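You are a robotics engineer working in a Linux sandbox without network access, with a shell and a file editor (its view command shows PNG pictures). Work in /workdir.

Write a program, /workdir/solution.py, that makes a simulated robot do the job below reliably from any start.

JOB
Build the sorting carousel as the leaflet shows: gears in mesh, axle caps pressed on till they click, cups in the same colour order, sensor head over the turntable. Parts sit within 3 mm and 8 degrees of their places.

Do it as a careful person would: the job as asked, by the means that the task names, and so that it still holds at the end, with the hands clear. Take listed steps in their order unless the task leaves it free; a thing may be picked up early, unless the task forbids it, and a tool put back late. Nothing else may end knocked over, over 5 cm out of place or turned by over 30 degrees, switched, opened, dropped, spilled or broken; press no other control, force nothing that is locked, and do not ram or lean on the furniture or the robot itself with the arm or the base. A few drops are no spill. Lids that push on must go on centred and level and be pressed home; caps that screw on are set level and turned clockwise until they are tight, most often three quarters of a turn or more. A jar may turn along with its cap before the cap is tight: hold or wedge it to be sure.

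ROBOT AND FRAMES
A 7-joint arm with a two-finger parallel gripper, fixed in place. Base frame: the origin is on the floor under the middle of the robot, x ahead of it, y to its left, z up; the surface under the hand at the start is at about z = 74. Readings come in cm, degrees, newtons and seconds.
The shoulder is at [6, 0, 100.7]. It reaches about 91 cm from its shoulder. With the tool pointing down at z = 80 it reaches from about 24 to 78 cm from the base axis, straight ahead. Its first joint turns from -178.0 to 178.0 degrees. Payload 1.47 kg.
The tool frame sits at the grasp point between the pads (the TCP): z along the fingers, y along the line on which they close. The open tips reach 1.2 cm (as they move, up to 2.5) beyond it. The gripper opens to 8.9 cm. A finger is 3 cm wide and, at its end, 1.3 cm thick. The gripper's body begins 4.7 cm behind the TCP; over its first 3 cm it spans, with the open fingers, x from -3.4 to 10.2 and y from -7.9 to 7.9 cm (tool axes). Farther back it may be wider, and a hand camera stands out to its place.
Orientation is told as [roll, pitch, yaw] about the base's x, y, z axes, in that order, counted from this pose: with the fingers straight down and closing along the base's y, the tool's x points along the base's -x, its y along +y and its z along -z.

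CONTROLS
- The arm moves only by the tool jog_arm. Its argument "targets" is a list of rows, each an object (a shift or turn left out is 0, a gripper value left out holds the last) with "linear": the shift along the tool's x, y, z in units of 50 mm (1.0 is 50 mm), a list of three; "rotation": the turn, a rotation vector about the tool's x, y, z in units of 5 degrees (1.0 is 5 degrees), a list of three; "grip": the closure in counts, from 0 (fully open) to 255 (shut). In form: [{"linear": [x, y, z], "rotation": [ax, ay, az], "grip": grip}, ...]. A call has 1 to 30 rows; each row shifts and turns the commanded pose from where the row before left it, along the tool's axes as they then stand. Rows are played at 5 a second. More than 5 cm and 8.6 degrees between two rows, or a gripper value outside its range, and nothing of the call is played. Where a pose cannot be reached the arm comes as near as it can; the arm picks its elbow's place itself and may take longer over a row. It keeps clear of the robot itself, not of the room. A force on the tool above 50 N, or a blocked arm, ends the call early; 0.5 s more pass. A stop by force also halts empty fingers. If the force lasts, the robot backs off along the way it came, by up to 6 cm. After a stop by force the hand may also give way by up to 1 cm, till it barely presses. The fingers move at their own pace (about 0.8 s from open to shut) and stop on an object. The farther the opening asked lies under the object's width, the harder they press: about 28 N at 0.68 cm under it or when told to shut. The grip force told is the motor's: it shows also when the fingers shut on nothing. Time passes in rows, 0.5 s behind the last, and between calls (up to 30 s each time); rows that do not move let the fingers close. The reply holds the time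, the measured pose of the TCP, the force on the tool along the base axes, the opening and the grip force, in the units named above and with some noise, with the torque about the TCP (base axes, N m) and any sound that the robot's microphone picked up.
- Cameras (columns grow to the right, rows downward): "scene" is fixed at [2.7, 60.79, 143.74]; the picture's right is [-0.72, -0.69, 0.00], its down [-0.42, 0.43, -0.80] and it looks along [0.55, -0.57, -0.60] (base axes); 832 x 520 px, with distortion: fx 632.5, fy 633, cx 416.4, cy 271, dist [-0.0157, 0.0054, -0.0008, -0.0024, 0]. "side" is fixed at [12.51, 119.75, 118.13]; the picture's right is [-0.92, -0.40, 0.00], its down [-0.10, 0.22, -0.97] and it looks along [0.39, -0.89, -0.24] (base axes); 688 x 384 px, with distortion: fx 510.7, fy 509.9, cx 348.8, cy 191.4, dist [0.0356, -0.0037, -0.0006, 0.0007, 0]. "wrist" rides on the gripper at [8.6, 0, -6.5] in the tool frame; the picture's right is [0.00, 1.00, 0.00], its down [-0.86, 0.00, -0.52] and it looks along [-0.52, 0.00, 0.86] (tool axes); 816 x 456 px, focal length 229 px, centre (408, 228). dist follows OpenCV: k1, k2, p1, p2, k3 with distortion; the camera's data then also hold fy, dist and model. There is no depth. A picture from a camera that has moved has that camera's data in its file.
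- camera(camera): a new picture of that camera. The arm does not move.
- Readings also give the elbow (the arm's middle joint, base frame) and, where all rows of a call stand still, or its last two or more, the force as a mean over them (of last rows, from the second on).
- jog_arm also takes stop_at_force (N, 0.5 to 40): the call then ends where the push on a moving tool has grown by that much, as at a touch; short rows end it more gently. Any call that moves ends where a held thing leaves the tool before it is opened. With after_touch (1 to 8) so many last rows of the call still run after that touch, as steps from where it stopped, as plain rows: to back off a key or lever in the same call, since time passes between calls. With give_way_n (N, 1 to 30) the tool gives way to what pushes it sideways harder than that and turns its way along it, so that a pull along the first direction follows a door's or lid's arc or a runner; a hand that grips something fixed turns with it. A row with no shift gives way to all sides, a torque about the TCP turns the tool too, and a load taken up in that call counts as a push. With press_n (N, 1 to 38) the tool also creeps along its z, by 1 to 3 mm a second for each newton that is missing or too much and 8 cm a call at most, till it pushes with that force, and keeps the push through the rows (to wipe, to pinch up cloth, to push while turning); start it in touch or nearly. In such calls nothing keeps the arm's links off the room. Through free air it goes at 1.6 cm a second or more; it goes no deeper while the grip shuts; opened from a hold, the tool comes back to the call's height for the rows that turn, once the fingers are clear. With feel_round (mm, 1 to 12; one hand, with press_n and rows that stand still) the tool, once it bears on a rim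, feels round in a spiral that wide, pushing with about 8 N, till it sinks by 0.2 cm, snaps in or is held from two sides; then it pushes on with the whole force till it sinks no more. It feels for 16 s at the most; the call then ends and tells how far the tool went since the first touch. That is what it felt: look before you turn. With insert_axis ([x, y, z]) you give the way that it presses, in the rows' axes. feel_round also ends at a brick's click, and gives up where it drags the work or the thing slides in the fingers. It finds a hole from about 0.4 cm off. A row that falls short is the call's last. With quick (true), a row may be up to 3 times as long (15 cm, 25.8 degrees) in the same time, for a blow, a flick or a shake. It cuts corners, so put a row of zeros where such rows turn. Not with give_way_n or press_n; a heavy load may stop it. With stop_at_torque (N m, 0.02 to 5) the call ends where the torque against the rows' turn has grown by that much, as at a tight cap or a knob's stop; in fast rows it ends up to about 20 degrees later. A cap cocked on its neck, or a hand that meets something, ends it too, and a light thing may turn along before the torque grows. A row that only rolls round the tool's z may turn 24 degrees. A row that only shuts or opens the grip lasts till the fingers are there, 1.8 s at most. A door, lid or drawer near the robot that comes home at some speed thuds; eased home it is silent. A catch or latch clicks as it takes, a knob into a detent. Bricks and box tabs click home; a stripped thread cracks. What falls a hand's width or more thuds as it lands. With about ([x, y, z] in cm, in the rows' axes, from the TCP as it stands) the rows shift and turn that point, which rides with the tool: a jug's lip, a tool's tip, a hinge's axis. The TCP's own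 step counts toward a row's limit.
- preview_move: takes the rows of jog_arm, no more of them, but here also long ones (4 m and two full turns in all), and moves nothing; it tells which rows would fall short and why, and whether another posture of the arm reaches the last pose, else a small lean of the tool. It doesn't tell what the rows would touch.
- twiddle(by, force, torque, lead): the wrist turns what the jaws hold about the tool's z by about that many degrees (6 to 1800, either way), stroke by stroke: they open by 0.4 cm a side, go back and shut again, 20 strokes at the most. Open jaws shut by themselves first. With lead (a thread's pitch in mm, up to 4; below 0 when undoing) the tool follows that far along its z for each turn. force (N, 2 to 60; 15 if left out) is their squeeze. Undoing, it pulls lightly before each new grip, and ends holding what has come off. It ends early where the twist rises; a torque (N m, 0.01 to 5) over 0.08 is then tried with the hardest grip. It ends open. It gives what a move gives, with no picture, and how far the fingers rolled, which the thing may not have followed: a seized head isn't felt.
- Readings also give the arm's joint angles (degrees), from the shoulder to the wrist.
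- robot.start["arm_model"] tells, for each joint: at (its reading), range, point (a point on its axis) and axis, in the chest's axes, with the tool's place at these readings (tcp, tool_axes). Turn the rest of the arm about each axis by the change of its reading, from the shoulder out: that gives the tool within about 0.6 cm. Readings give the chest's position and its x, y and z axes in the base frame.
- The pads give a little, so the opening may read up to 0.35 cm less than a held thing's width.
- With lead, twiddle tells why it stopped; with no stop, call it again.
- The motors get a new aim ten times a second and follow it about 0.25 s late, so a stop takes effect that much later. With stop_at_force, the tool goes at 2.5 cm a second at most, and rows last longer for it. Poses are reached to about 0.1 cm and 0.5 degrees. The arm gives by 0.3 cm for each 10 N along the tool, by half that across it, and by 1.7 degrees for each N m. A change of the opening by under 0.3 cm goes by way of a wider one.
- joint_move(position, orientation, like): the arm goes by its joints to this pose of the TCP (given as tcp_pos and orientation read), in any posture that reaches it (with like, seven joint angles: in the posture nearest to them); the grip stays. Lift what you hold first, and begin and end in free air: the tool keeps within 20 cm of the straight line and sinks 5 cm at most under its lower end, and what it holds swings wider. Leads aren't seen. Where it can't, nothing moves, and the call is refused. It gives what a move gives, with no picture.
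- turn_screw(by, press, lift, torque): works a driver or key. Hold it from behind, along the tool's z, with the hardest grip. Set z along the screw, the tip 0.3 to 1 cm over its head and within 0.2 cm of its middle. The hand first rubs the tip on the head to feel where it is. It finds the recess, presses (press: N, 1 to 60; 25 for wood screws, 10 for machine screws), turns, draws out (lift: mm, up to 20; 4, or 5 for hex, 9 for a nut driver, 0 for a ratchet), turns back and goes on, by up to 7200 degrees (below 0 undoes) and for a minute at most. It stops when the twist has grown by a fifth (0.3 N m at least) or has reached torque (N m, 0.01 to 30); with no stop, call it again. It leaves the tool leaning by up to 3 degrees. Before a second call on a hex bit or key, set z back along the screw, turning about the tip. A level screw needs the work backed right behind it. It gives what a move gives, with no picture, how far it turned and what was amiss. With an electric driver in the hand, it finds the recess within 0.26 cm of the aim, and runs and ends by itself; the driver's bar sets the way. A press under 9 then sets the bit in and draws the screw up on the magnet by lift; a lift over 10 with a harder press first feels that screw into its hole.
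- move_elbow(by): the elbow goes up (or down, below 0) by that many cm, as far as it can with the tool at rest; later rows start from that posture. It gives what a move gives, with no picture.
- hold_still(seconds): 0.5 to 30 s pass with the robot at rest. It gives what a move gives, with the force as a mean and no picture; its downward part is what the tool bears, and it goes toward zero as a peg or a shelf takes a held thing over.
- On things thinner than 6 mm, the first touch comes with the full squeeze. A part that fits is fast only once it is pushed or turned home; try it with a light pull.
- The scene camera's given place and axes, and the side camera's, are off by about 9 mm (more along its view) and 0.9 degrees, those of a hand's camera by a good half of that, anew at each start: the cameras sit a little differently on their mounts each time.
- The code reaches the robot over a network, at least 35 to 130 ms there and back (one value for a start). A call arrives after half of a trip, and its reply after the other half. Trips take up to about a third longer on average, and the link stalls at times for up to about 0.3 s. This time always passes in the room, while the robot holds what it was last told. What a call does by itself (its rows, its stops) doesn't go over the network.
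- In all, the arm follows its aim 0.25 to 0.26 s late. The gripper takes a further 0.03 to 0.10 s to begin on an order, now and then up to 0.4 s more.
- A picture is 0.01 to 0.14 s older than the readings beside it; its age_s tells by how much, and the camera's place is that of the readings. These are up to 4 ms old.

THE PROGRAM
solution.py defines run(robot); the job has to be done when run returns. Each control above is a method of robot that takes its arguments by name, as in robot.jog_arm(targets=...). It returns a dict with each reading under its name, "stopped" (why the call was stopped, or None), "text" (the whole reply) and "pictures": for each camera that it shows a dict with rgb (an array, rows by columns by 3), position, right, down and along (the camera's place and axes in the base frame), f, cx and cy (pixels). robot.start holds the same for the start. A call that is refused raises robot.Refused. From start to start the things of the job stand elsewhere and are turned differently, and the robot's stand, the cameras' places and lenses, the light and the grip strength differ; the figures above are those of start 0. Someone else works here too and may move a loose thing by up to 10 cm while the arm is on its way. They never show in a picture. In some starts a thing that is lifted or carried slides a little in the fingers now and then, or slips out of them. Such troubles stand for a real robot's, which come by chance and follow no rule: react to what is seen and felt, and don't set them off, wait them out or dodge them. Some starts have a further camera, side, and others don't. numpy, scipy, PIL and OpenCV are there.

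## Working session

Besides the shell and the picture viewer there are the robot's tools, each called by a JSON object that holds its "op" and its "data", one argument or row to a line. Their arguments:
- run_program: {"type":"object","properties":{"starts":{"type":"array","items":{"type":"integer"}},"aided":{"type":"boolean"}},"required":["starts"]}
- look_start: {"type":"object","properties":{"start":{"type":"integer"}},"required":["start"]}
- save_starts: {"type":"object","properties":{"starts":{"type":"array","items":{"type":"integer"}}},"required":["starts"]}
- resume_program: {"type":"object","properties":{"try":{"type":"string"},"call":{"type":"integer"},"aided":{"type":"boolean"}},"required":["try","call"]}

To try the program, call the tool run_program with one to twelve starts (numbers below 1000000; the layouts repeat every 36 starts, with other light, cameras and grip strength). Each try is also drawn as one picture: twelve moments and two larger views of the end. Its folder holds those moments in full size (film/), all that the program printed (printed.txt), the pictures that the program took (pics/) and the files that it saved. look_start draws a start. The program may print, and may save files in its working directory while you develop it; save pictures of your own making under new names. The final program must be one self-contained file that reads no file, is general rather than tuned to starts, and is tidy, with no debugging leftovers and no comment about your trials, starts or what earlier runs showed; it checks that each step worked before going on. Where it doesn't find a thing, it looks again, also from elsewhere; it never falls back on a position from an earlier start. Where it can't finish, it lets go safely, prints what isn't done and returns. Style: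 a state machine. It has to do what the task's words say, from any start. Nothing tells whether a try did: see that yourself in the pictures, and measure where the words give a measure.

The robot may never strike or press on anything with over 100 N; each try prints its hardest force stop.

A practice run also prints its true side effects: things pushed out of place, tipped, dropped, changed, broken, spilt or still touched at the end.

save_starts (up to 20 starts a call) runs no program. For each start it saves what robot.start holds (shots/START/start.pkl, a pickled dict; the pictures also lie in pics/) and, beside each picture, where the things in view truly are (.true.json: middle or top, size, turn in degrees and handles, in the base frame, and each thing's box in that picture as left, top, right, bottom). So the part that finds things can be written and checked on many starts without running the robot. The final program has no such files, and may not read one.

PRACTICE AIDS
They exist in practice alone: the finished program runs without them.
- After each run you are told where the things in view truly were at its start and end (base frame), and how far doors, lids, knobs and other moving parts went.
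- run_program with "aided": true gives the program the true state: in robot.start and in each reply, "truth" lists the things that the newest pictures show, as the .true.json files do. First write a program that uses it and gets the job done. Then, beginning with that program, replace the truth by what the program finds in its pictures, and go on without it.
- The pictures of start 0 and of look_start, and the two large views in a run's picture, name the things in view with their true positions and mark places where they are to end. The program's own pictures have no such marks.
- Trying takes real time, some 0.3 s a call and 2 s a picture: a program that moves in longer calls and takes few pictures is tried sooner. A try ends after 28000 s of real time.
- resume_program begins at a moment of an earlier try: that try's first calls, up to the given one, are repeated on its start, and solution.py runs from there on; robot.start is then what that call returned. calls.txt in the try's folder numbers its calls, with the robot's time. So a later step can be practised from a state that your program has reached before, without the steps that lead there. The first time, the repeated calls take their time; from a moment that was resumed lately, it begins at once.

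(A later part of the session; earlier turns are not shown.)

```bash
cd /workdir; cat src/40_arm.py src/50_world.py src/60_plan.py
```

```text
# ---------------------------------------------------------------- the arm

SHOULDER = np.array([6.0, 0.0, 100.7])
UPPER_ARM, FOREARM, WRIST_OFFSET, HAND_LENGTH = 29.8, 35.1, 7.6, 24.7
FINGERS_DOWN = np.diag([-1.0, 1.0, -1.0])
WIDEST = 8.85
GIVE = np.array([0.015, 0.015, 0.03])


class Trouble(Exception):
    """A step did not go as it should."""


def pointing(position, axis, twist):
    """A tool pose; at twist 0 the camera is on the side away from the robot."""
    outward = heading(position - SHOULDER)
    swing = np.cross(-UP, axis)
    lean = turn(unit(swing) * np.degrees(np.arctan2(length(swing), -axis[2])))
    return Pose(lean @ np.c_[toward(outward), toward(outward - 90), -UP] @ turn((0, 0, twist)), position)


def twist_of(tool):
    return heading(pointing(tool.t, tool.R[:, 2], 0).R.T @ tool.R[:, 0])


def glide(start, end, step=4.0):
    """Tool poses, one for each row, that ease from start to end without winding up the wrist."""
    first, last = twist_of(start), twist_of(end)
    turning = (abs(last - first - heading(end.t - SHOULDER) + heading(start.t - SHOULDER))
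               + 65 * length(end.R[:, 2] - start.R[:, 2]))
    need = max(length(end.t - start.t) / step, turning / 7)
    while True:
        k = np.arange(int(need + 2.6))
        shares = np.minimum(np.minimum(k + 1, len(k) - k) / 2.5, 1).cumsum()
        poses = [pointing(start.t + f * (end.t - start.t), unit(start.R[:, 2] + f * (end.R[:, 2] - start.R[:, 2])),
                          first + f * (last - first)) for f in shares / shares[-1]]
        if all(length(turn_between(a.R, b.R)) < 8.3 for a, b in zip([start] + poses, poses)):
            return poses
        need += 2


def back_off(tool, rise):
    """The tool drawn back along its own axis till it is that much higher."""
    return tool.moved(tool.R[:, 2] * rise / tool.R[2, 2])


def penalty(value, easy, limit):
    """0 up to easy, 1 at the limit, and prohibitive beyond it."""
    share = max(0.0, (value - easy) / (limit - easy))
    return share ** 2 if share <= 1 else 10 * share


def strain(tool):
    """A cost for nearness to the ends of the arm's reach and of its wrist joints."""
    axis = tool.R[:, 2]
    wrist = flange = tool.t - HAND_LENGTH * axis
    for _ in range(3):
        span, ahead = length(wrist - SHOULDER), unit(wrist - SHOULDER)
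        along = (UPPER_ARM ** 2 - FOREARM ** 2 + span ** 2) / (2 * span)
        elbow = SHOULDER + along * ahead + np.sqrt(max(UPPER_ARM ** 2 - along ** 2, 0)) * unit(UP - ahead[2] * ahead)
        forearm = unit(wrist - elbow)
        outward = unit(forearm - (forearm @ axis) * axis)
        wrist = flange - WRIST_OFFSET * outward
    span, bend = length(wrist - SHOULDER), np.degrees(np.arccos(forearm @ axis))
    roll = max(abs(heading(outward @ tool.R)), abs(twist_of(tool)))
    return penalty(span, 61.5, 64.2) + penalty(-span, -24, -16) + penalty(-bend, -25, -8) + penalty(roll, 110, 155)


def hand_boxes(opening):
    """Low and high corners of boxes round finger, link, palm, camera and wrist (the half with y > 0)."""
    tip, y = tip_reach(opening), opening / 2
    boxes = np.array([(-1.5, y, tip - 5, 1.5, y + 1.3, tip), (-1.9, y, tip - 7, 1.9, y + 3.6, tip - 3.3),
                      (-3.5, -5.5, -15, 3.5, 5.5, -4.7), (0, -4.6, -12, 10.3, 4.6, -4.7), (-5, -5, -30, 5, 5, -15)])
    return boxes[:, :3], boxes[:, 3:]


def hand_corners(opening):
    return np.vstack([box((a[0], b[0]), (-b[1], b[1]), (a[2], b[2])) for a, b in zip(*hand_boxes(opening))])


def clearance(tool, opening, points):
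    """The distance from the hand to the nearest of the points; below 0 if one is inside it."""
    if not len(points):
        return np.inf
    own = tool.R.T @ (points - tool.t).T
    own[1] = abs(own[1])
    low, high = hand_boxes(opening)
    outside = np.maximum(low[..., None] - own, own - high[..., None])
    return (np.sqrt((np.maximum(outside, 0) ** 2).sum(1)) + np.minimum(outside.max(1), 0)).min()


class Arm:
    """The robot's controls in terms of poses. aim is the commanded pose, pose the measured one."""

    def __init__(self, robot):
        self.robot, self.mount, self.grip = robot, GIVEN_MOUNT, 0
        self.read(robot.start)
        self.aim = self.pose
        self.camera_offset = self.pose.t - self.tool_in(robot.start['pictures']['wrist']).t

    def read(self, reply):
        attitude = Rotation.from_euler('xyz', reply['orientation'], degrees=True).as_matrix()
        self.pose = Pose(attitude @ FINGERS_DOWN, reply['tcp_pos'])
        self.opening, self.force = reply['opening'], np.array(reply['contact_force'])
        self.stopped, self.joints = reply['stopped'], reply['joint angles']
        self.heard = ' '.join(line for line in reply['text'].splitlines() if line.startswith('heard'))

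    @staticmethod
    def tool_in(picture):
        axes = Rotation.from_matrix(np.c_[picture['right'], picture['down'], picture['along']])
        return Pose(axes.as_matrix(), picture['position']) @ GIVEN_MOUNT.inverse()

    def view_of(self, picture):
        return View(picture, self.tool_in(picture).moved(self.camera_offset), self.opening, self.mount)

    def look(self):
        return self.view_of(self.robot.camera(camera='wrist')['pictures']['wrist'])

    def play(self, poses, **options):
        """Plays one row for each pose. Tells whether all of them were played."""
        for first in range(0, len(poses), 30):
            rows, way = [], length(poses[-1].t - self.aim.t)
            for pose in poses[first:first + 30]:
                rows.append({'linear': ((pose.t - self.aim.t) @ self.aim.R / 5).round(5).tolist(),
                             'rotation': (turn_between(self.aim.R, pose.R) @ self.aim.R / 5).round(5).tolist(),
                             'grip': self.grip})
                self.aim = pose
            self.read(self.robot.jog_arm(targets=rows, **options))
            unloaded = self.pose.moved(-self.pose.R @ (GIVE * (self.force @ self.pose.R)))
            miss, slant = unloaded.t - self.aim.t, turn_between(self.aim.R, self.pose.R)
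            if self.stopped or length(miss) > 0.9 or length(slant) > 2.5 or 'press_n' in options:
                self.aim = unloaded
                return False
            if length(self.force) < 3 and way > 0.01:
                self.aim = self.aim.turned(0.3 * slant, self.aim.t).moved(0.55 * miss)
        return True

    def follow(self, poses):
        """Goes through free air and comes to rest."""
        if not self.play(poses + poses[-1:]):
            if self.stopped or length(self.aim.t - poses[-1].t) > 4 or not self.play(glide(self.aim, poses[-1], 1.5)):
                raise Trouble(f'the arm did not get there ({self.stopped})')

    def move(self, goal, step=4.0):
        self.follow(glide(self.aim, goal, step))

    def settle(self, goal, within=0.08):
        """Corrects a small miss."""
        for _ in range(4):
            if length(self.pose.t - goal.t) > within and length(self.force) < 3:
                self.play(glide(self.aim, goal, 0.2))

    def creep(self, goal, force, step=0.3):
        """Goes slowly, and only till something pushes back. Tells whether it got there."""
        return self.play(glide(self.aim, goal, step), stop_at_force=force)

    def press(self, force, rows=3, **options):
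        """Pushes straight down with a steady force."""
        self.play([self.aim] * rows, press_n=force, insert_axis=(-self.aim.R[2]).round(4).tolist(), **options)

    def ease(self):
        """Takes the load off the tool."""
        self.play(glide(self.aim, self.pose, 0.3))

    def ask_opening(self, opening):
        """The fingers go to this opening during the next move."""
        self.grip = int(np.interp(opening, (0, 0.81, 1.88, 3.69, 5.4, 7.21, WIDEST), (255, 230, 200, 150, 100, 50, 0)))

    def set_opening(self, opening):
        self.ask_opening(opening)
        self.play([self.aim])

    def unwind(self):
        """Brings the arm to its plain posture, elbow up and camera outward, with the tool in place."""
        outward = heading(self.pose.t - SHOULDER)
        self.read(self.robot.joint_move(position=self.pose.t.tolist(), orientation=[0, 0, wrap(outward + 180)],
                                        like=[outward, 0, 0, 100, 0, 80, 0]))
        self.aim = self.pose

    def tidy_elbow(self):
        if abs(self.joints[2]) > 45:
            self.read(self.robot.move_elbow(by=8))


# ---------------------------------------------------------------- what is where

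def columns(tops, spacing=1.5):
    """Points that stand for upright things, given points on their tops."""
    return np.vstack([tops[tops[:, 2] - drop > TABLE] - drop * UP for drop in np.arange(0, 30, spacing)])


def bulk(shape, pose):
    """Points on the outside of a thing."""
    tops = [pose(rim.points) for rim in shape.rims]
    for solid in shape.solids:
        corners = pose(solid.corners)
        outline = cv2.convexHull(corners[:, :2].astype(np.float32))[:, 0]
        tops.append(along_loop(level(outline, corners[:, 2].max()), 0.25)[0])
    tops = np.vstack(tops)
    return columns(tops[np.unique((tops / 0.3).round(), axis=0, return_index=True)[1]])


class World:
    """The plate, the parts on and around it, and a map of the bare table."""

    XS, YS = np.arange(-70, 70.0), np.arange(-45, 45.0)

    def __init__(self, plate, table_colour):
        self.plate, self.table_colour = plate, table_colour
        self.floor = plate.t[2]
        self.loose, self.built = [], {}
        self.cells = plate(level(np.array(list(itertools.product(self.XS, self.YS))), 0))
        self.bare = self.off_plate(self.cells) < 1.5
        self.seen = self.bare.copy()

    def off_plate(self, points):
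        return (abs(self.plate.inverse()(points)[..., :2]) - np.divide(PLATE_SIZE, 2)).max(-1)

    @property
    def near_edge(self):
        """Where the table ends toward the robot, as y in the plate's frame."""
        return self.YS[np.argmax(self.bare.reshape(len(self.XS), -1).sum(0) > 30)]

    def assembly(self):
        return [(PLATE, self.plate)] + [(part.kind.shape, part.pose) for part in self.built.values()]

    def turn_built(self, name, angle):
        """Takes note that a part has turned on its axle, and with the turntable its cups."""
        axle = self.built[name].pose.t
        for other, part in self.built.items():
            if other == name or name == 'turntable' and other.endswith('cup'):
                part.pose = part.pose.turned((0, 0, angle), axle)

    def note(self, view, kinds):
        """Takes from a picture where the table is bare and where loose parts of these kinds lie."""
        masks = colour_masks(view, self.table_colour)
        self.seen |= view.shows(self.cells)
        self.bare |= view.mask_at(masks['table'], view.project(self.cells)[None])[0]
        self.loose = [part for part in self.loose if not self.is_gone(part, view, masks)]
        on_table = self.plate.inverse()(view.on_plane(view.pixels, self.floor))[..., 1] > self.near_edge
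        known = view.fill([self.plate(SLAB)] + [part.corners for part in self.built.values()])
        beside = cv2.dilate(known, np.ones((3, 3))) == 0
        masks['ground'] = masks['table'] | ~on_table | ~beside
        for kind, zone in itertools.product(kinds, (beside, beside & on_table)):
            for part in find_parts(view, masks, zone, kind, self.floor, lambda place: self.is_news(kind, place, view)):
                self.add(part)
        return masks

    @staticmethod
    def is_gone(part, view, masks):
        inside = (view.silhouette(part.kind.shape, part.pose) > 0) & view.open_view
        return view.shows(part.middle[None])[0] and inside.sum() > 40 and masks['table'][inside].mean() > 0.6

    def is_news(self, kind, place, view):
        x, y, _ = self.plate.inverse()(place)
        distance = length(place - view.camera.t)
        known = any(length((part.middle - place)[:2]) < 0.8 and part.sureness > 0.7 and part.distance < 1.4 * distance
                    or part.covers(place) and part.sureness > 0.7 and part.kind is not kind for part in self.loose)
        return abs(x) < 60 and self.near_edge < y < 28 and distance < 50 and self.off_plate(place) > 0 and not known

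    def add(self, part):
        """Remembers a part, unless something surer is known to be in its place."""
        rivals = [old for old in self.loose if old.covers(part.middle) or part.covers(old.middle)]
        if all(part.sureness + 0.15 * (old.kind is part.kind) > old.sureness for old in rivals):
            self.loose = [old for old in self.loose if old not in rivals] + [part]

    def obstacles(self, but=None):
        """Points on the plate and on the parts."""
        things = self.assembly() + [(part.kind.shape, part.pose) for part in self.loose if part is not but]
        return np.vstack([bulk(shape, pose) for shape, pose in things])

    def surroundings(self):
        """Points on the unknown things that border the bare table.

        They count as tall, except behind the plate, where the leaflet leans back, and except
        for small islands. The table's near edge has only air beyond it.
        """
        free = self.bare.copy()
        for part in self.loose:
            free |= cKDTree(bulk(part.kind.shape, part.pose)[:, :2]).query(self.cells[:, :2], distance_upper_bound=2)[0] < 2
        taken = (~free & self.seen).reshape(len(self.XS), -1) & (self.YS > self.near_edge + 2)
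        taken = cv2.morphologyEx(taken.view(np.uint8), cv2.MORPH_OPEN, np.ones((2, 2)))
        depth = cv2.distanceTransform(taken, cv2.DIST_L2, 3)
        _, patch, stats, _ = cv2.connectedComponentsWithStats(taken)
        behind = (self.YS > PLATE_SIZE[1] / 2 + 2) & (abs(self.XS) < 25)[:, None]
        heights = np.where(behind, np.minimum(1.8 * depth + 1, 25), 25 * (depth < 2.5)) * taken
        heights = np.minimum(heights, np.where(stats[patch, cv2.CC_STAT_AREA] < 60, 3.5, 25))
        heights[::2, ::2] = heights[1::2, 1::2] = 0
        return columns((self.cells + heights.reshape(-1, 1) * UP)[heights.ravel() > 0], 3.0)

    @property
    def ceiling(self):
        """A height above everything on the plate."""
        return max(pose(shape.corners)[:, 2].max() for shape, pose in self.assembly()) + 1.3


# ---------------------------------------------------------------- the leaflet's steps

GEAR_LEVEL = 2.4
SQUARE_LEVEL = 5.28
CAP_DEPTH = 0.9
TURNTABLE_FLOOR = 0.45
HEAD_DEPTH = 1.85


class Step:
    """A part to be put in its place.

    seats(world): the poses that are right for it; entry: how far above them it meets its guide;
    slack: how far above them it may be let go, to slide down its axle by itself;
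    mate: the part on whose turn the seats depend; play: how far it can shift on its seat;
    droop: the angles by which it may hang down there under its own weight.
    """

    def __init__(self, name, kind, seats, entry, slack=0.0, mate=None, play=0.03, droop=(0,)):
        self.name, self.kind, self.seats, self.entry = name, KINDS[kind], seats, entry
        self.slack, self.mate, self.play, self.droop = slack, mate, play, droop


def on_plate(at, z, yaws):
    return lambda world: [world.plate @ standing(at[0], at[1], z, yaw) for yaw in yaws]


def in_mesh(name, driver):
    """The seats at which a gear's teeth stand in the gaps of its driver."""
    def seats(world):
        line = heading(np.subtract(AXLES[name], AXLES[driver]))
        pitch = KINDS[name].pitch
        phase = (line + world.plate.yaw - world.built[driver].pose.yaw) / KINDS[driver].pitch
        yaws = line + 180 + (phase - 0.5 + np.arange(TEETH[name])) * pitch
        if name == 'pinion':
            yaws = yaws[abs(wrap(yaws, 90)) < 8]
        return on_plate(AXLES[name], GEAR_LEVEL, yaws)(world)
    return seats


def on_square(gear, only_toward=None):
    """The seats on a gear's square; only the one that points nearest to a plate direction, if given."""
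    def seats(world):
        yaws = world.built[gear].pose.yaw - world.plate.yaw + np.arange(0, 360, 90)
        if only_toward is not None:
            yaws = [min(yaws, key=lambda yaw: abs(wrap(yaw - only_toward)))]
        return on_plate(AXLES[gear], SQUARE_LEVEL, yaws)(world)
    return seats


def on_turntable(number):
    def seats(world):
        turntable = world.built['turntable'].pose
        return [turntable @ standing(*SEATS[number], TURNTABLE_FLOOR, yaw) for yaw in ANY_YAW]
    return seats


def on_axle(name, kind, axle, z, seats, **more):
    return Step(name, kind, seats, AXLES[axle][2] - z, **more)


def bush_step(axle):
    return on_axle(f'bush for the {axle}', 'bush', axle, PLATE_TOP, on_plate(AXLES[axle], PLATE_TOP, ANY_YAW), slack=2.0)


def gear_step(name, driver=None):
    seats = in_mesh(name, driver) if driver else on_plate(AXLES[name], GEAR_LEVEL, range(0, 360, 90))
    return on_axle(name, name, name, GEAR_LEVEL, seats, slack=0.75, mate=driver)


def cap_step(axle):
    z = AXLES[axle][2] - CAP_DEPTH
    return on_axle(f'cap for the {axle}', 'cap', axle, z, on_plate(AXLES[axle], z, ANY_YAW))


ANY_YAW = range(0, 360, 15)
STEPS = [
    *[bush_step(axle) for axle in AXLES],
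    gear_step('large gear'), gear_step('medium gear', 'large gear'),
    gear_step('small gear', 'medium gear'), gear_step('pinion', 'small gear'),
    cap_step('medium gear'), cap_step('small gear'),
    on_axle('turntable', 'turntable', 'large gear', SQUARE_LEVEL, on_square('large gear'), mate='large gear'),
    on_axle('crank', 'crank', 'pinion', SQUARE_LEVEL, on_square('pinion', only_toward=-90),
            mate='pinion', play=0.1, droop=(0, 5, 10, 15)),
    cap_step('large gear'), cap_step('pinion'),
    *[Step(f'{colour} cup', f'{colour} cup', on_turntable(k), 0.6, mate='turntable', play=0.12)
      for k, colour in enumerate(CUP_COLOURS)],
    Step('mast', 'mast', on_plate(SOCKET, PLATE_TOP, range(0, 360, 90)), SOCKET_TOP - PLATE_TOP),
    Step('sensor head', 'sensor head', on_plate(SOCKET, PLATE_TOP + MAST_LENGTH - HEAD_DEPTH, [0]), HEAD_DEPTH,
         play=0.15, droop=(0, 4)),
]


# ---------------------------------------------------------------- choosing a grasp

PICK_ROOM, RELEASE_ROOM = 1.4, 0.7


class Grasp:
    """The tool's pose in a part's own frame, and the part's width between the fingers."""

    def __init__(self, tool, width, cost):
        self.tool, self.width, self.cost = tool, width, cost


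def grasps(kind, lying):
    """The ways to hold a part. A lying one is taken at a slant, so that the hand can stand it up."""
    for side, width, at in kind.grips:
        for lean in (-35, -45, -55) if lying else (0, 10, 17, 24, 30, 36, 43):
            R = np.c_[toward(side), toward(side - 90), -UP] @ turn((0, lean, 0))
            behind = width / 2 - 0.2 if lying else min(1.5, 0.25 / np.tan(np.radians(lean) + 1e-6))
            rear_corner = np.array([*at, kind.hold]) - behind * toward(side)
            yield Grasp(Pose(R, rear_corner - R @ (-1.5, 0, tip_reach(width))), width,
                        abs(lean + 45) / 50 if lying else lean / 25 + (lean / 25) ** 2 + width / 20)


class Planner:
    """Weighs tool poses by reach and by the room around the hand."""

    def __init__(self, world, but=None):
        self.world, self.known = world, {}
        self.obstacles, self.surroundings = world.obstacles(but), world.surroundings()

    def cost(self, tool, opening):
        key = (*tool.t.round(2), *tool.R.round(2).ravel(), opening)
            cost = max(strain(tool), strain(back_off(tool, 6)))
            if cost < 40:
                near = self.obstacles[length(self.obstacles - tool.t) < 15]
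                cost += 3 * penalty(-clearance(tool, opening, near), -0.8, -0.15)
                cost += 0.5 * penalty(-clearance(tool, opening, self.surroundings), -4, -0.5)
            self.known[key] = cost

    def placing(self, step, seats, grasp):
        """The best (cost, seat, height above it to let go at) for a part in this grasp."""
        drops = [drop for drop in (0, 0.4, 0.75, 1.3, 2.0) if drop <= step.slack]
        best = (np.inf, None, 0)
        for drop in drops:
            for seat in seats if 1.5 * drop < best[0] else ():
                cost = 1.5 * drop + self.cost(seat.raised(drop) @ grasp.tool, grasp.width + RELEASE_ROOM)
                if cost < best[0]:
                    best = (cost, seat, drop)
        return best

    def picking(self, step, part, now):
        """The best (cost, pose of the part, grasp) for taking a part to its seat."""
        lying = abs(part.pose.R[2, 2]) < 0.7
        options = []
        for pose in same_poses(part):
            for grasp in grasps(part.kind, lying):
                tool = pose @ grasp.tool
                if abs(tool.R[2, 1]) < 0.1 and tool.R[2, 2] < -0.3:
                    turning = abs(twist_of(tool) - twist_of(now))
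                    options.append((grasp.cost + turning / 400 + self.cost(tool, grasp.width + PICK_ROOM), pose, grasp))
        best, seats = (np.inf, None, None), step.seats(self.world)
        for cost, pose, grasp in sorted(options, key=lambda option: option[0]):
            if cost < best[0]:
                cost += self.placing(step, seats, grasp)[0]
                if cost < best[0]:
                    best = (cost, pose, grasp)
        return best


def same_poses(part):
    """The part's pose and, for one that is the same at both ends, its pose end for end."""
    if part.kind.name != 'mast':
        return [part.pose]
    return [part.pose, part.pose.turned((0, 0, 180), part.middle)]
```

```bash
cd /workdir; cat src/70_job.py dev/harness.py dev/build.sh
```

```text
# ---------------------------------------------------------------- the job, as a state machine

class Builder:
    """Each state is a method that does one thing, checks it and returns the next state."""

    def __init__(self, robot):
        self.arm = Arm(robot)
        self.world = None
        self.step = self.part = self.grasp = self.seat = None
        self.drop, self.troubles, self.slides = 0.0, 0, 0

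    # ------------------------------------------------------------ getting about

    def lowest(self, tool):
        """The height of the lowest point of the hand and of what it holds."""
        points = hand_corners(min(self.arm.opening, 2.0))
        if self.grasp and self.arm.grip == 255:
            points = np.vstack([points, self.grasp.tool.inverse()(self.step.kind.shape.corners)])
        return tool(points)[:, 2].min()

    def aloft(self, tool):
        """This tool pose, raised if need be to pass over everything."""
        return tool.raised(max(0, self.world.ceiling - self.lowest(tool)))

    def travel(self, goal):
        """Goes up, across and down. The hand turns nearer to the plate if it lacks room on the way."""
        start, end = self.aloft(self.arm.aim), self.aloft(goal)
        walls = self.world.surroundings()

        def room(poses):
            return min(clearance(pose, WIDEST / 2, walls) for pose in poses)

        across = glide(start, end)
        if room(across) < min(2.5, room([start, end]) - 0.3):
            middle = self.world.plate((0, -5, 0))
            vias = [pointing(np.r_[middle[:2], pose.t[2]], pose.R[:, 2], twist_of(pose)) for pose in (start, end)]
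            across = max(across, glide(start, vias[0]) + glide(*vias) + glide(vias[1], end), key=room)
        up = glide(self.arm.aim, start) if start.t[2] > self.arm.aim.t[2] + 0.05 else []
        down = glide(end, goal) if end.t[2] > goal.t[2] + 0.05 else []
        self.arm.follow(up + [self.aloft(pose) for pose in across] + down)

    def kinds_left(self):
        return list({step.kind: None for step in STEPS if step.name not in self.world.built})

    # ------------------------------------------------------------ getting to know the place

    def calibrate(self):
        arm = self.arm
        guess = find_plate(arm.view_of(arm.robot.start['pictures']['wrist']))
        arm.unwind()
        outward = toward(heading(guess.t - SHOULDER))
        views = []
        for twist, lean, height in ((0, 30, 17), (130, 0, 15), (60, 10, 19), (-60, 10, 19), (-130, 0, 15)):
            arm.move(pointing(guess.t - 3 * outward + height * UP, unit(outward * np.tan(np.radians(lean)) - UP), twist))
            views.append(arm.look())
        fit, arm.mount = calibrate(views, guess)
        assert fit.match > 0.6
        self.world = World(fit.pose, table_colour_around(views, fit.pose))
        self.calibration = fit
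        for view in views:
            self.world.note(view, ())
        return self.survey

    def survey(self):
        world = self.world
        self.arm.ask_opening(WIDEST)
        for x, y, lean in ((0, -24, 20), (-28, -22, 20), (-28, -2, 30), (0, -4, 30), (30, -2, 30), (30, -22, 20)):
            place = world.plate((x, y, 0))
            outward = toward(heading(place - SHOULDER))
            distance = np.clip((place - SHOULDER) @ outward, 32, 68)
            position = SHOULDER * (1, 1, 0) + distance * outward + (TABLE + 19) * UP
            self.arm.move(pointing(position, unit(outward * np.tan(np.radians(lean)) - UP), 0))
            world.note(self.arm.look(), self.kinds_left())
        return self.inspect if self.step else self.next_step

    # ------------------------------------------------------------ one part

    def next_step(self):
        self.step = next((step for step in STEPS if step.name not in self.world.built), None)
        self.grasp, self.troubles = None, 0
        return self.inspect if self.step else None

    def look_down_on(self, place, twist=0):
        """A picture taken from nearly straight above a place."""
        tool = self.aloft(pointing(place + 7 * UP, -UP, twist))
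        self.arm.ask_opening(WIDEST)
        self.travel(tool.moved(-5 * tool.R[:, 0]))
        return self.arm.look()

    def inspect(self):
        """Measures the turn of the part that the next one has to engage."""
        world, name = self.world, self.step.mate
        if not name:
            return self.choose
        mate = world.built[name]
        others = [(shape, pose) for shape, pose in world.assembly() if pose is not mate.pose]
        for twist in (0, 70, -70):
            fit = self.turn_fit = fit_turn(self.look_down_on(mate.middle, twist), mate, others)
            if fit.match > 0.45:
                world.turn_built(name, fit.numbers[2])
                return self.choose
        raise Trouble(f'the {name} is not to be seen in its place')

    def choose(self):
        parts = [part for part in self.world.loose if part.kind is self.step.kind]
        if not parts:
            raise Trouble('the part is not to be found')
        self.part = max(parts, key=lambda part: min(part.sureness, 0.75) - length(part.middle - self.world.plate.t) / 500)
        return self.approach

    def plan_pick(self):
        self.cost, pose, self.grasp = Planner(self.world, self.part).picking(self.step, self.part, self.arm.aim)
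        self.part.pose = pose
        return pose @ self.grasp.tool

    def over(self, tool):
        """The pose from which to look at a part, and to go down to it."""
        return back_off(tool, self.world.floor + 5.2 - tool(hand_corners(2.0))[:, 2].min())

    def approach(self):
        """Goes over the part and measures it closely."""
        arm, world, part = self.arm, self.world, self.part
        arm.tidy_elbow()
        tool = self.plan_pick()
        arm.ask_opening(self.grasp.width + PICK_ROOM)
        self.travel(self.over(tool))
        view = arm.look()
        masks = world.note(view, self.kinds_left())
        part = self.part = min((other for other in world.loose if other.kind is part.kind), default=None,
                               key=lambda other: length(other.middle - part.middle))
        if not part:
            return self.choose
        fit = fit_resting(view, part.kind, part.pose, world.assembly())
        part.pose, part.sureness = fit.pose, judge(view, masks, part.kind, fit)
        if part.sureness < 0.42:
            world.loose.remove(part)
            return self.choose
        over = self.over(self.plan_pick())
        if length(over.t - arm.aim.t) > 1.5 or length(turn_between(over.R, arm.aim.R)) > 25:
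            return self.approach
        return self.pick

    def pick(self):
        arm, part = self.arm, self.part
        tool = part.pose @ self.grasp.tool
        arm.ask_opening(self.grasp.width + PICK_ROOM)
        arm.move(back_off(tool, 3.9), 1.5)
        if not arm.creep(tool, 8, 0.5):
            raise Trouble('the fingers met something')
        arm.settle(tool, 0.1)
        arm.set_opening(0)
        if abs(arm.opening + 0.15 - self.grasp.width) > 0.35:
            raise Trouble('nothing of the right width is between the fingers')
        self.grasp.tool = part.pose.inverse() @ tool.moved((arm.pose.t - tool.t) @ tool.R * (1, 0, 1) @ tool.R.T)
        self.world.loose.remove(part)
        return self.carry

    def holding(self):
        return bool(self.grasp) and self.arm.grip == 255 and abs(self.arm.opening + 0.1 - self.grasp.width) < 0.5

    def carry(self):
        """Takes the part over its seat, and looks whether it has slid in the fingers."""
        arm, step, grasp = self.arm, self.step, self.grasp
        self.cost, self.seat, self.drop = Planner(self.world).placing(step, step.seats(self.world), grasp)
        self.travel(self.aloft(self.seat @ grasp.tool))
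        if not self.holding():
            raise Trouble('the part has left the fingers')
        view = arm.look()
        still, slid = self.in_hand = fit_held(view, step.kind, grasp.tool.inverse(), arm.opening)
        before, now = (view.tool @ grasp.tool.inverse())(step.kind.shape.middle), slid.pose(step.kind.shape.middle)
        across = length(np.cross(now - before, unit(now - view.camera.t)))
        swing = length(turn_between(still.pose.R, slid.pose.R))
        if slid.match > max(still.match + 0.1, 0.45) and (across > 0.12 or swing > 3):
            grasp.tool = slid.pose.inverse() @ view.tool
            self.slides += 1
            return self.carry if self.slides % 3 else self.insert
        return self.insert

    def gap(self):
        """How far the held part is above its seat."""
        return (self.arm.pose @ self.grasp.tool.inverse()).t[2] - self.seat.t[2]

    def insert(self):
        arm, step = self.arm, self.step
        tool = self.seat @ self.grasp.tool
        enough = self.drop + (0.35 if step.kind.name == 'cap' else 0.22)
        arm.move(tool.raised(step.entry + 0.45), 1.5)
        arm.settle(tool.raised(step.entry + 0.45))
        arm.creep(tool.raised(self.drop - 0.2), 7)
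        for _ in range(2):
            if self.gap() > enough and self.holding():
                arm.press(12, feel_round=4)
        if not self.holding():
            raise Trouble('the part has left the fingers')
        if self.gap() > enough + 0.15 or length((arm.pose.t - tool.t)[:2]) > 0.6:
            raise Trouble('the part does not go home')
        return self.snap if step.kind.name == 'cap' else self.release

    def snap(self):
        """Presses a cap on, a little harder each time, till it is heard to snap."""
        arm = self.arm
        while 'snap' not in arm.heard and arm.force[2] < 28 and self.gap() > -0.4 and self.holding():
            arm.play([arm.aim.raised(-0.1 * k) for k in (1, 2, 2)])
        snapped = 'snap' in arm.heard
        arm.ease()
        if not snapped:
            raise Trouble('the cap did not snap on')
        return self.release

    def release(self):
        arm = self.arm
        arm.set_opening(self.grasp.width + RELEASE_ROOM)
        top = max(self.world.ceiling, self.seat(self.step.kind.shape.corners)[:, 2].max() + 1.3)
        arm.move(back_off(arm.aim, top - self.lowest(arm.aim)), 2.5)
        arm.set_opening(WIDEST)
        return self.check

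    def check(self):
        step, world = self.step, self.world
        view = self.arm.look()
        self.checked = [fit_seated(view, step, self.seat, height, world.assembly()) for height in (0, 0.5, 1.0)]
        yaw = self.seat.yaw + self.checked[0].numbers[5]
        if step.name == 'turntable':
            yaw = world.plate.yaw + wrap(yaw - world.plate.yaw, 90)
        world.built[step.name] = Part(step.kind, standing(*self.seat.t, yaw))
        return self.next_step

    # ------------------------------------------------------------ when something goes wrong

    def advance(self, state):
        """Runs one state and returns the next."""
        try:
            return state()
        except (Trouble, self.arm.robot.Refused) as trouble:
            print(f'{self.step.name if self.step else "getting ready"}: {trouble}')
            self.trouble = trouble
            self.troubles += 1
            return self.recover if self.troubles < 5 else None

    def recover(self):
        arm = self.arm
        if self.holding():
            arm.move(self.aloft(arm.aim), 1.5)
            return self.carry
        place = np.r_[arm.pose.t[:2], self.world.floor]
        if self.grasp:
            arm.set_opening(min(self.grasp.width + RELEASE_ROOM, WIDEST))
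        self.grasp = None
        arm.move(back_off(arm.aim, max(0, self.world.ceiling - self.lowest(arm.aim))), 2.5)
        self.world.note(self.look_down_on(place), self.kinds_left())
        self.world.note(self.look_down_on(self.world.plate.t), self.kinds_left())
        if any(part.kind is self.step.kind for part in self.world.loose):
            return self.inspect
        return self.survey


def run(robot):
    builder = Builder(robot)
    state = builder.calibrate
    while state:
        state = builder.advance(state)


# ================= development harness =================
import glob as _glob, json as _json, os as _os, pickle as _pickle, time as _time, traceback as _tb
np.set_printoptions(suppress=True, linewidth=200, precision=2)
_cfg = _json.load(open('/workdir/tmp/cfg.json'))
_logf = open('log.txt', 'w') if '/runs/' in _os.getcwd() else None


def _log(*a):
    print(*a, file=_logf, flush=True)


class _Spy:
    def __init__(self, robot, n=0):
        self.r, self.start, self.Refused, self.n, self.last = robot, robot.start, robot.Refused, n, robot.start
        self.b = None

    def __getattr__(self, name):
        def call(**k):
            t = _time.time()
            r = getattr(self.r, name)(**k)
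            self.n += 1
            if name == 'camera':
                pic = r['pictures'][k['camera']]
                a = self.b.arm
                v = a.view_of(pic)
                _pickle.dump(dict(pic=pic, tool=(v.tool.R, v.tool.t), opening=a.opening, mount=(a.mount.R, a.mount.t), truth=r.get('truth')), open(f'v{self.n:03d}.pkl', 'wb'))
                _log(f'    #{self.n} camera off', v.tool.t - a.pose.t, f'{_time.time() - t:.1f}s')
            else:
                self.last = r
                extra = [l for l in r['text'].split('\n') if l.split(':')[0] not in ('time_s', 'tcp_pos', 'orientation', 'contact_force', 'wrist_torque', 'opening', 'finger_force', 'joint angles', 'elbow', 'chest position', 'chest axes', "joints allow a turn about the tool's z of")]
                opts = {a: b for a, b in k.items() if a not in ('targets', 'insert_axis', 'like', 'position')}
                _log(f'    #{self.n} {name[:4]}', len(k.get('targets', ())), opts or '', 't', r['time_s'], r['tcp_pos'], 'err', np.array(r['tcp_pos']) - self.b.arm.aim.t, 'F', r['contact_force'], 'o', r['opening'], 'j37', r['joint angles'][2], r['joint angles'][6], f'{_time.time() - t:.1f}s', ' | '.join(extra))
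            return r
        return call


def _dump(b, state, spy):
    robot, b.arm.robot = b.arm.robot, None
    step, b.step = b.step, b.step and b.step.name

    class P(_pickle.Pickler):
        def persistent_id(self, o):
            if isinstance(o, Kind):
                return ('kind', o.name)
            if isinstance(o, (Pose, Part, Grasp, World, Arm, Fit)):
                return ('obj', type(o).__name__, id(o), o.__dict__)
    with open(f's{spy.n:03d}.pkl', 'wb') as f:
        P(f).dump((b.__dict__, state, spy.n))
    b.arm.robot, b.step = robot, step


def _load(path, robot):
    objs = {}

    class U(_pickle.Unpickler):
        def persistent_load(self, p):
            if p[0] == 'kind':
                return KINDS[p[1]]
            if p[2] not in objs:
                objs[p[2]] = globals()[p[1]].__new__(globals()[p[1]])
                objs[p[2]].__dict__.update(p[3])
            return objs[p[2]]
    d, state, n = U(open(path, 'rb')).load()
    b = Builder.__new__(Builder)
    b.__dict__.update(d)
    b.step = next((s for s in STEPS if s.name == b.step), None)
    b.arm.robot = robot
    return b, state, n


def _rel(a, c, b):
    m = b.step.kind.shape.middle
    return np.r_[(c.pose(m) - a.pose(m)) @ b.arm.pose.R, turn_between(a.pose.R, c.pose.R) @ b.arm.pose.R[:, 1]]


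def _report(b, name):
    try:
        w = b.world
        if name == 'calibrate':
            return f'match {b.calibration.match:.2f} {b.calibration.numbers} plate {w.plate.t} {w.plate.yaw:.2f}'
        if name == 'survey':
            return '; '.join(f'{p.kind.name} {p.middle[:2].round(1)} {p.sureness:.2f}' for p in w.loose)
        if name == 'approach':
            t = b.part.pose @ b.grasp.tool
            return f'{b.part.middle} yaw {b.part.pose.yaw:.1f} sure {b.part.sureness:.2f} cost {b.cost:.2f} lean {np.degrees(np.arccos(-t.R[2, 2] * .99999)):.0f} twist {twist_of(t):.0f}'
        if name == 'carry':
            return f'cost {b.cost:.2f} drop {b.drop} twist {twist_of(b.seat @ b.grasp.tool):.0f} still {b.in_hand[0].match:.2f} n={b.in_hand[0].count} {b.in_hand[0].numbers} slid {b.in_hand[1].match:.2f} {_rel(*b.in_hand, b)}'
        if name == 'insert':
            return f'gap {b.gap():.2f}'
        if name == 'check':
            return f'match {[round(f.match, 2) for f in b.checked]} n={b.checked[0].count} {b.checked[0].numbers}'
        if name == 'inspect' and b.step.mate:
            return f'match {b.turn_fit.match:.2f} n={b.turn_fit.count} {b.turn_fit.numbers}'
        if name == 'snap':
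            return f'gap {b.gap():.2f}'
    except Exception as e:
        return repr(e)
    return ''


if _cfg.get('patch'):
    exec(open('/workdir/tmp/' + _cfg['patch']).read())


def run(robot):
    spy = _Spy(robot)
    only = _cfg.get('only', {}).get(_os.getcwd().split('start')[-1])
    if only:
        STEPS[:] = [s for s in STEPS if any(s.name.startswith(o) for o in only)]
    _log('began', _time.ctime())
    if robot.start.get('time_s') != 0:
        b, name, spy.n = _load(_cfg['resume'], spy)
        name = _cfg.get('state') or name
    else:
        b, name = Builder(spy), 'calibrate'
    spy.b = b
    t0 = _time.time()
    try:
        while name:
            if name == 'choose' and b.step.name == _cfg.get('stop'):
                break
            t = _time.process_time()
            nxt = b.advance(getattr(b, name)) if hasattr(b, 'advance') else getattr(b, name)()
            _log(f'{name} [{b.step and b.step.name}] ->{spy.n} cpu {_time.process_time() - t:.1f}', _report(b, name))
            name = nxt and nxt.__name__
            if getattr(b, 'trouble', None):
                _log('TROUBLE', b.trouble)
                b.trouble = None
            _dump(b, name, spy)
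    except Exception:
        _log(_tb.format_exc())
        print(_tb.format_exc()[-600:])
    try:
        r = robot.camera(camera='scene')
        if r.get('truth'):
            _pickle.dump(r['truth'], open('end_truth.pkl', 'wb'))
    except Exception:
        pass
    print('real', round(_time.time() - t0), 'calls', spy.n)
#!/bin/bash
# build.sh [cfg-json] : with a config, the development harness is appended
cd /workdir; cat src/*.py > solution.py
if [ -n "$1" ]; then echo "$1" > tmp/cfg.json; cat dev/harness.py >> solution.py; fi
python -m pyflakes solution.py 2>/dev/null | grep -v "redefinition of unused 'run'"; python -c "import solution"
```

```bash
cd /workdir; for f in dev/viz.py dev/sum.sh dev/lg.sh dev/slides.py dev/costs.py dev/maps.py dev/surv.py dev/base.py; do echo "--- $f"; cat $f; done; ls; ls runs tries 2>/dev/null | head -50; nproc; free -g
```

```text
--- dev/viz.py
import sys; sys.path.insert(0,'/workdir'); sys.path.insert(0,'/workdir/dev')
import pickle, numpy as np, cv2
import solution as S
from solution import *
np.set_printoptions(suppress=True,linewidth=200,precision=3)
def mkview(pic,mount,opening=8.87):
    C=Rotation.from_matrix(np.stack([pic['right'],pic['down'],pic['along']],1)).as_matrix()
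    return View(pic,Pose(C,pic['position'])@GIVEN_MOUNT.inverse(),opening,mount)
def loadv(run,names,mount): return [mkview(pickle.load(open(f'{run}/{n}.pkl','rb'))['pic'],mount) for n in names]
def overlay(view,shape,pose,size=300,half=None,others=(),text=''):
    own,nrm,sh=view.edges(shape,pose,others)
    px=view.project(pose(shape.corners)); c=(px.min(0)+px.max(0))/2; half=half or min(300,np.ptp(px,axis=0).max()/2*1.15+4)
    k=size/2/half
    M=np.array([[k,0,size/2-k*c[0]],[0,k,size/2-k*c[1]]])
    im=cv2.warpAffine(view.rgb,M,(size,size),flags=cv2.INTER_CUBIC).clip(0,255).astype(np.uint8)[:,:,::-1].copy()
    if len(own):
        q=view.project(pose(own)); m,w=view.nearest_edges(q,nrm,sh,1.5)
        for p,mm,ww in zip(q*k+M[:,2],m,w):
            cv2.circle(im,tuple((p*16).astype(int)),12,(255,255,0) if abs(mm)<.8 and ww>.25 else (255,0,255),-1,cv2.LINE_AA,4)
    cv2.putText(im,text,(2,12),0,0.4,(0,0,255),1,cv2.LINE_AA)
    return im
def grid(ims,cols,out='/workdir/tmp/a.png'):
    ims=list(ims)
    while len(ims)%cols: ims.append(np.zeros_like(ims[0]))
    cv2.imwrite(out,np.vstack([np.hstack(ims[i:i+cols]) for i in range(0,len(ims),cols)]))
def loadrun(path):
    d=pickle.load(open(path,'rb')); return View(d['pic'],Pose(*d['tool']),d['opening'],Pose(*d['mount']))
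def crop(view,point,half=80,size=400,text=''):
    c=view.project(np.array(point,float)); k=size/2/half
    M=np.array([[k,0,size/2-k*c[0]],[0,k,size/2-k*c[1]]])
    im=cv2.warpAffine(view.rgb,M,(size,size),flags=cv2.INTER_CUBIC).clip(0,255).astype(np.uint8)[:,:,::-1].copy()
    cv2.putText(im,text,(2,12),0,0.4,(0,0,255),1,cv2.LINE_AA); return im
def state(path):
    return S._load(path,None)[0]
--- dev/sum.sh
#!/bin/bash
# sum.sh run : one line per step, plus whatever was unusual
python - "$@" <<'PY'
import sys,re
for run in sys.argv[1:]:
    print('==',run); row=''
    for l in open(f'/workdir/runs/{run}/log.txt'):
        l=re.sub(r' +',' ',l.strip()); g=lambda p:(re.search(p,l) or [0,''])[1]
        if l.startswith('calibrate'): print(l[:140])
        elif l.startswith('inspect') and 'match' in l: row+=' I'+g(r'match (\S+)')+'/'+g(r' (\S+) ?\]$')
        elif l.startswith('approach'): row+=' A'+g(r'sure (\S+)')+'/c'+g(r'cost (\S+)')+'/l'+g(r'lean (\S+)')
        elif l.startswith('carry'): row+=' C#'+g(r'->(\d+)')+' c'+g(r'cost (\S+)')+' '+g(r'still (\S+)')+'/'+g(r'slid (\S+)')
        elif 'feel_round' in l: row+=' FEEL'
        elif l.startswith('insert'): row+=' g'+g(r'gap (\S+)')
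        elif l.startswith('snap'): row+=' s'+g(r'gap (\S+)')
        elif l.startswith('check'): print(g(r'\[(.*?)\]').replace(' for the','').replace(' gear','')+':'+row,'K#'+g(r'->(\d+)'),g(r'match (\[.*?\])').replace(', ',' ')); row=''
        elif l.startswith('TROUBLE'): row+=' !!'+l[8:90]+'!!'
        elif l.startswith(('survey','recover','search','put_down','finish','give_up')): row+=' <'+l.split()[0]+g(r'->(\d+)')+'>'
        elif l.startswith(('Traceback','File')) or 'Error' in l: print(l[:200])
        if 'heard' in l and 'heard: snap' not in l: row+=' #'+g(r'#(\d+)')+' '+g(r'heard: (.*?)( \||$)')
    print(row)
PY
--- dev/lg.sh
#!/bin/bash
# lg.sh run [from-pattern] [lines] : compact log
f=/workdir/runs/$1/log.txt
sed -e 's/; the commanded pose[^|]*//' -e 's/the force on the tool changed by as much as was asked/FORCE/' -e 's/ j37 [^ ]* [^ ]* [0-9.]*s//' -e "s/{'stop_at_force': \([0-9]*\)}/f\1/" -e 's/jog_ //' -e 's/mean force: [^|]*$//' -e 's/^    //' -e 's/  */ /g' $f | grep -v -e "camera off" -e '^next_step' -e '^release' -e '^pick \[' | { if [ -n "$2" ]; then grep -A${3:-30} -m1 "$2"; else cat; fi; } | cut -c1-${4:-260}
--- dev/slides.py
import sys,glob; sys.path.insert(0,'/workdir/dev')
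from viz import *
for R in sys.argv[1:]:
    print('==',R); prev=None; where={}
    for f in sorted(glob.glob(f'/workdir/runs/{R}/v*.pkl')):
        d=pickle.load(open(f,'rb')); tool=Pose(*d['tool']); tr=d['truth'] or []
        near=[t for t in tr if length(np.array(t['centre'])-tool.t)<4.5]
        if near:
            t=min(near,key=lambda t:length(np.array(t['centre'])-tool.t)); q=tool.inverse()(t['centre'])
            if prev and prev[0]==t['name'] and int(f[-7:-4])-prev[2]<9 and abs(d['opening']-prev[3])<.3 and (length(q-prev[1])>.16 or (t['tilt']>2 and 'mast' not in t['name'])): print(f[-7:-4],t['name'],'moved in hand',(q-prev[1]).round(2),'tilt',t['tilt'])
            prev=(t['name'],q,int(f[-7:-4]),d['opening'])
        for t in tr:
            c=np.array(t['centre'])
            if t['foot_top_z'][0]<74.1 and length(c-tool.t)>4.5:
                old=where.setdefault(t['name'],[])
                if not any(length(c-o)<.25 for o in old):
                    if len(old)>=(4 if t['name'] in('brass bush','axle cap') else 1): print(f[-7:-4],t['name'],'now on the table at',c,'tilt',t['tilt'],'was',old[0] if len(old)==1 else '')
                    old.append(c)
--- dev/costs.py
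import sys,re; sys.path.insert(0,'/workdir/dev')
from viz import *
lim=float(sys.argv[1])
for R in sys.argv[2:]:
  for l in open(f'/workdir/runs/{R}/log.txt'):
    m=re.match(r'(approach|carry) \[(.*)\] ->(\d+).*cost (\S+)',l)
    if not m or float(m[4])<lim: continue
    b=state(f'/workdir/runs/{R}/s{int(m[3]):03d}.pkl')
    if not b.grasp or not b.part: continue
    if m[1]=='approach': P=Planner(b.world,b.part); tool=b.part.pose@b.grasp.tool; o=b.grasp.width+PICK_ROOM
    else: P=Planner(b.world); tool=b.seat.raised(b.drop)@b.grasp.tool; o=b.grasp.width+RELEASE_ROOM
    print(R,m[1],m[2],m[3],'cost',m[4],f'strain {strain(tool):.1f} {strain(back_off(tool,6)):.1f} obst {clearance(tool,o,P.obstacles):.2f} surr {clearance(tool,o,P.surroundings):.2f} lean {np.degrees(np.arccos(-tool.R[2,2]*.99999)):.0f} twist {twist_of(tool):.0f}',b.world.plate.inverse()(tool.t).round(1))
--- dev/maps.py
import sys,glob; sys.path.insert(0,'/workdir/dev')
from viz import *
def replay(R):
    vs=[loadrun(f) for f in sorted(glob.glob(f'/workdir/runs/{R}/v*.pkl'))[:11]]; b=state(f'/workdir/runs/{R}/s011.pkl')
    f,m=calibrate(vs[:5],b.world.plate); W=World(f.pose,table_colour_around(vs[:5],f.pose))
    for v in vs: v.mount=m
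    for v in vs[:5]: W.note(v,())
    for v in vs[5:]: W.note(v,list(KINDS.values()))
    return W,vs
def draw(W,vs,k=4.5):
    P=W.plate(level(np.array(list(itertools.product(np.arange(-70,70,1/k),np.arange(-45,45,1/k)))),0)).reshape(int(140*k),int(90*k),3)
    im=np.zeros(P.shape[:2]+(3,),np.float32); best=np.full(P.shape[:2],1e9)
    for v in vs:
        px=v.project(P); ok=v.mask_at(v.open_view,px); d=length(P-v.camera.t); use=ok&(d<best); im[use]=v.sample(px)[use]; best[use]=d[use]
    im=np.ascontiguousarray(im.transpose(1,0,2)[::-1,:,::-1].clip(0,255).astype(np.uint8))
    xy=lambda p:(int((p[0]+70)*k),int((45-p[1])*k))
    s=W.plate.inverse()(W.surroundings())
    for p in s[np.argsort(s[:,2])]: cv2.circle(im,xy(p),1,(0,int(max(0,255-p[2]*10)),255),-1)
    for p in W.loose: cv2.putText(im,f'{p.kind.name[:3]}{p.sureness*10:.0f}',xy(W.plate.inverse()(p.middle)),0,.35,(255,0,0),1,cv2.LINE_AA)
    return im
if __name__=='__main__': grid([draw(*replay(R)) for R in sys.argv[1:]],2,'/workdir/tmp/b.png')
--- dev/surv.py
import sys,json; sys.path.insert(0,'/workdir/dev')
from maps import *
NAMES={'brass bush':'bush','axle cap':'cap','crank handle':'crank','square mast':'mast'}
for R in sys.argv[1:]:
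    W,vs=replay(R); n=R.split('start')[1]
    tr=json.load(open(f'/workdir/shots/{int(n)%36}/pics/000_scene.true.json'))['things']+json.load(open(f'/workdir/shots/{int(n)%36}/pics/000_wrist.true.json'))['things']
    tr=list({tuple(t['centre']):t for t in tr}.values()); used=[]; miss=[]
    for t in tr:
        name=NAMES.get(t['name'],t['name'].replace(' sorting','')); ps=[p for p in W.loose if p.kind.name==name and length((p.middle-t['centre'])[:2])<1]
        used+=ps
        if not ps: miss.append((name,W.plate.inverse()(t['centre'])[:2].round(0)))
    print(R,'edge',W.near_edge,'caps',sum(p.kind.name=='cap' for p in W.loose),'miss',miss,'extra',[(p.kind.name,W.plate.inverse()(p.middle)[:2].round(0),round(p.sureness,2)) for p in W.loose if p not in used and p.kind.name!='cap'],'weakest',min((round(p.sureness,2),p.kind.name) for p in used))
--- dev/base.py
import numpy as np, cv2, time, pickle, os
from scipy.spatial.transform import Rotation as Rot
R0=np.diag([-1.,1,-1])
def rot_of(o): return Rot.from_euler('xyz',o,degrees=True).as_matrix()@R0
def pose_of(r): return np.array(r['tcp_pos'],float),rot_of(r['orientation'])
class Arm:
    def __init__(s,robot):
        s.r=robot; s.last=robot.start; s.grip=0; s.log=[]
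    def rows(s,p0,Ra,p1,Rb,step=4.5,astep=8):
        rv=Rot.from_matrix(Ra.T@Rb).as_rotvec()
        n=max(1,int(np.ceil(max(np.linalg.norm(p1-p0)/step,np.degrees(np.linalg.norm(rv))/astep))))
        out=[]
        for i in range(n):
            Rc=Ra@Rot.from_rotvec(rv*i/n).as_matrix()
            out.append({'linear':(Rc.T@(p1-p0)/n/5).tolist(),'rotation':(np.degrees(rv)/n/5).tolist(),'grip':s.grip})
        return out
    def jog(s,rows,**k):
        t=time.time()
        for i in range(0,len(rows),30):
            s.last=s.r.jog_arm(targets=rows[i:i+30],**k)
        print('jog',len(rows),k,'t',s.last['time_s'],s.last['tcp_pos'],s.last['orientation'],s.last['contact_force'],s.last['opening'],s.last['stopped'],list(s.last.get('pictures',{})),round(time.time()-t,2))
        return s.last
    def go(s,p,o=(0,0,0),step=4.5,**k):
        p0,Ra=pose_of(s.last)
        return s.jog(s.rows(p0,Ra,np.array(p,float),rot_of(o),step),**k)
    def snap(s,name,cam='wrist'):
        t=time.time()
        r=s.r.camera(camera=cam)
        pic=dict(r['pictures'][cam]); 
        d={k:v for k,v in r.items() if k!='pictures'}; d['pic']=pic
        pickle.dump(d,open(name+'.pkl','wb'))
        cv2.imwrite(name+'.png',pic['rgb'][:,:,::-1])
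        print('snap',name,round(time.time()-t,2))
        return r
dev
pics
runs
shots
solution.py
src
start0
tmp
runs:
002_start1
003_start0
006_start0
007_start0
008_start0
009_start0
010_start0
010_start4
011_start0
011_start4
012_start0
012_start4
013_start1
013_start2
013_start3
013_start5
014_start1
014_start3
014_start5
014_start6
2
               total        used        free      shared  buff/cache   available
Mem:               3           0           3           0           0           3
Swap:              0           0           0
```

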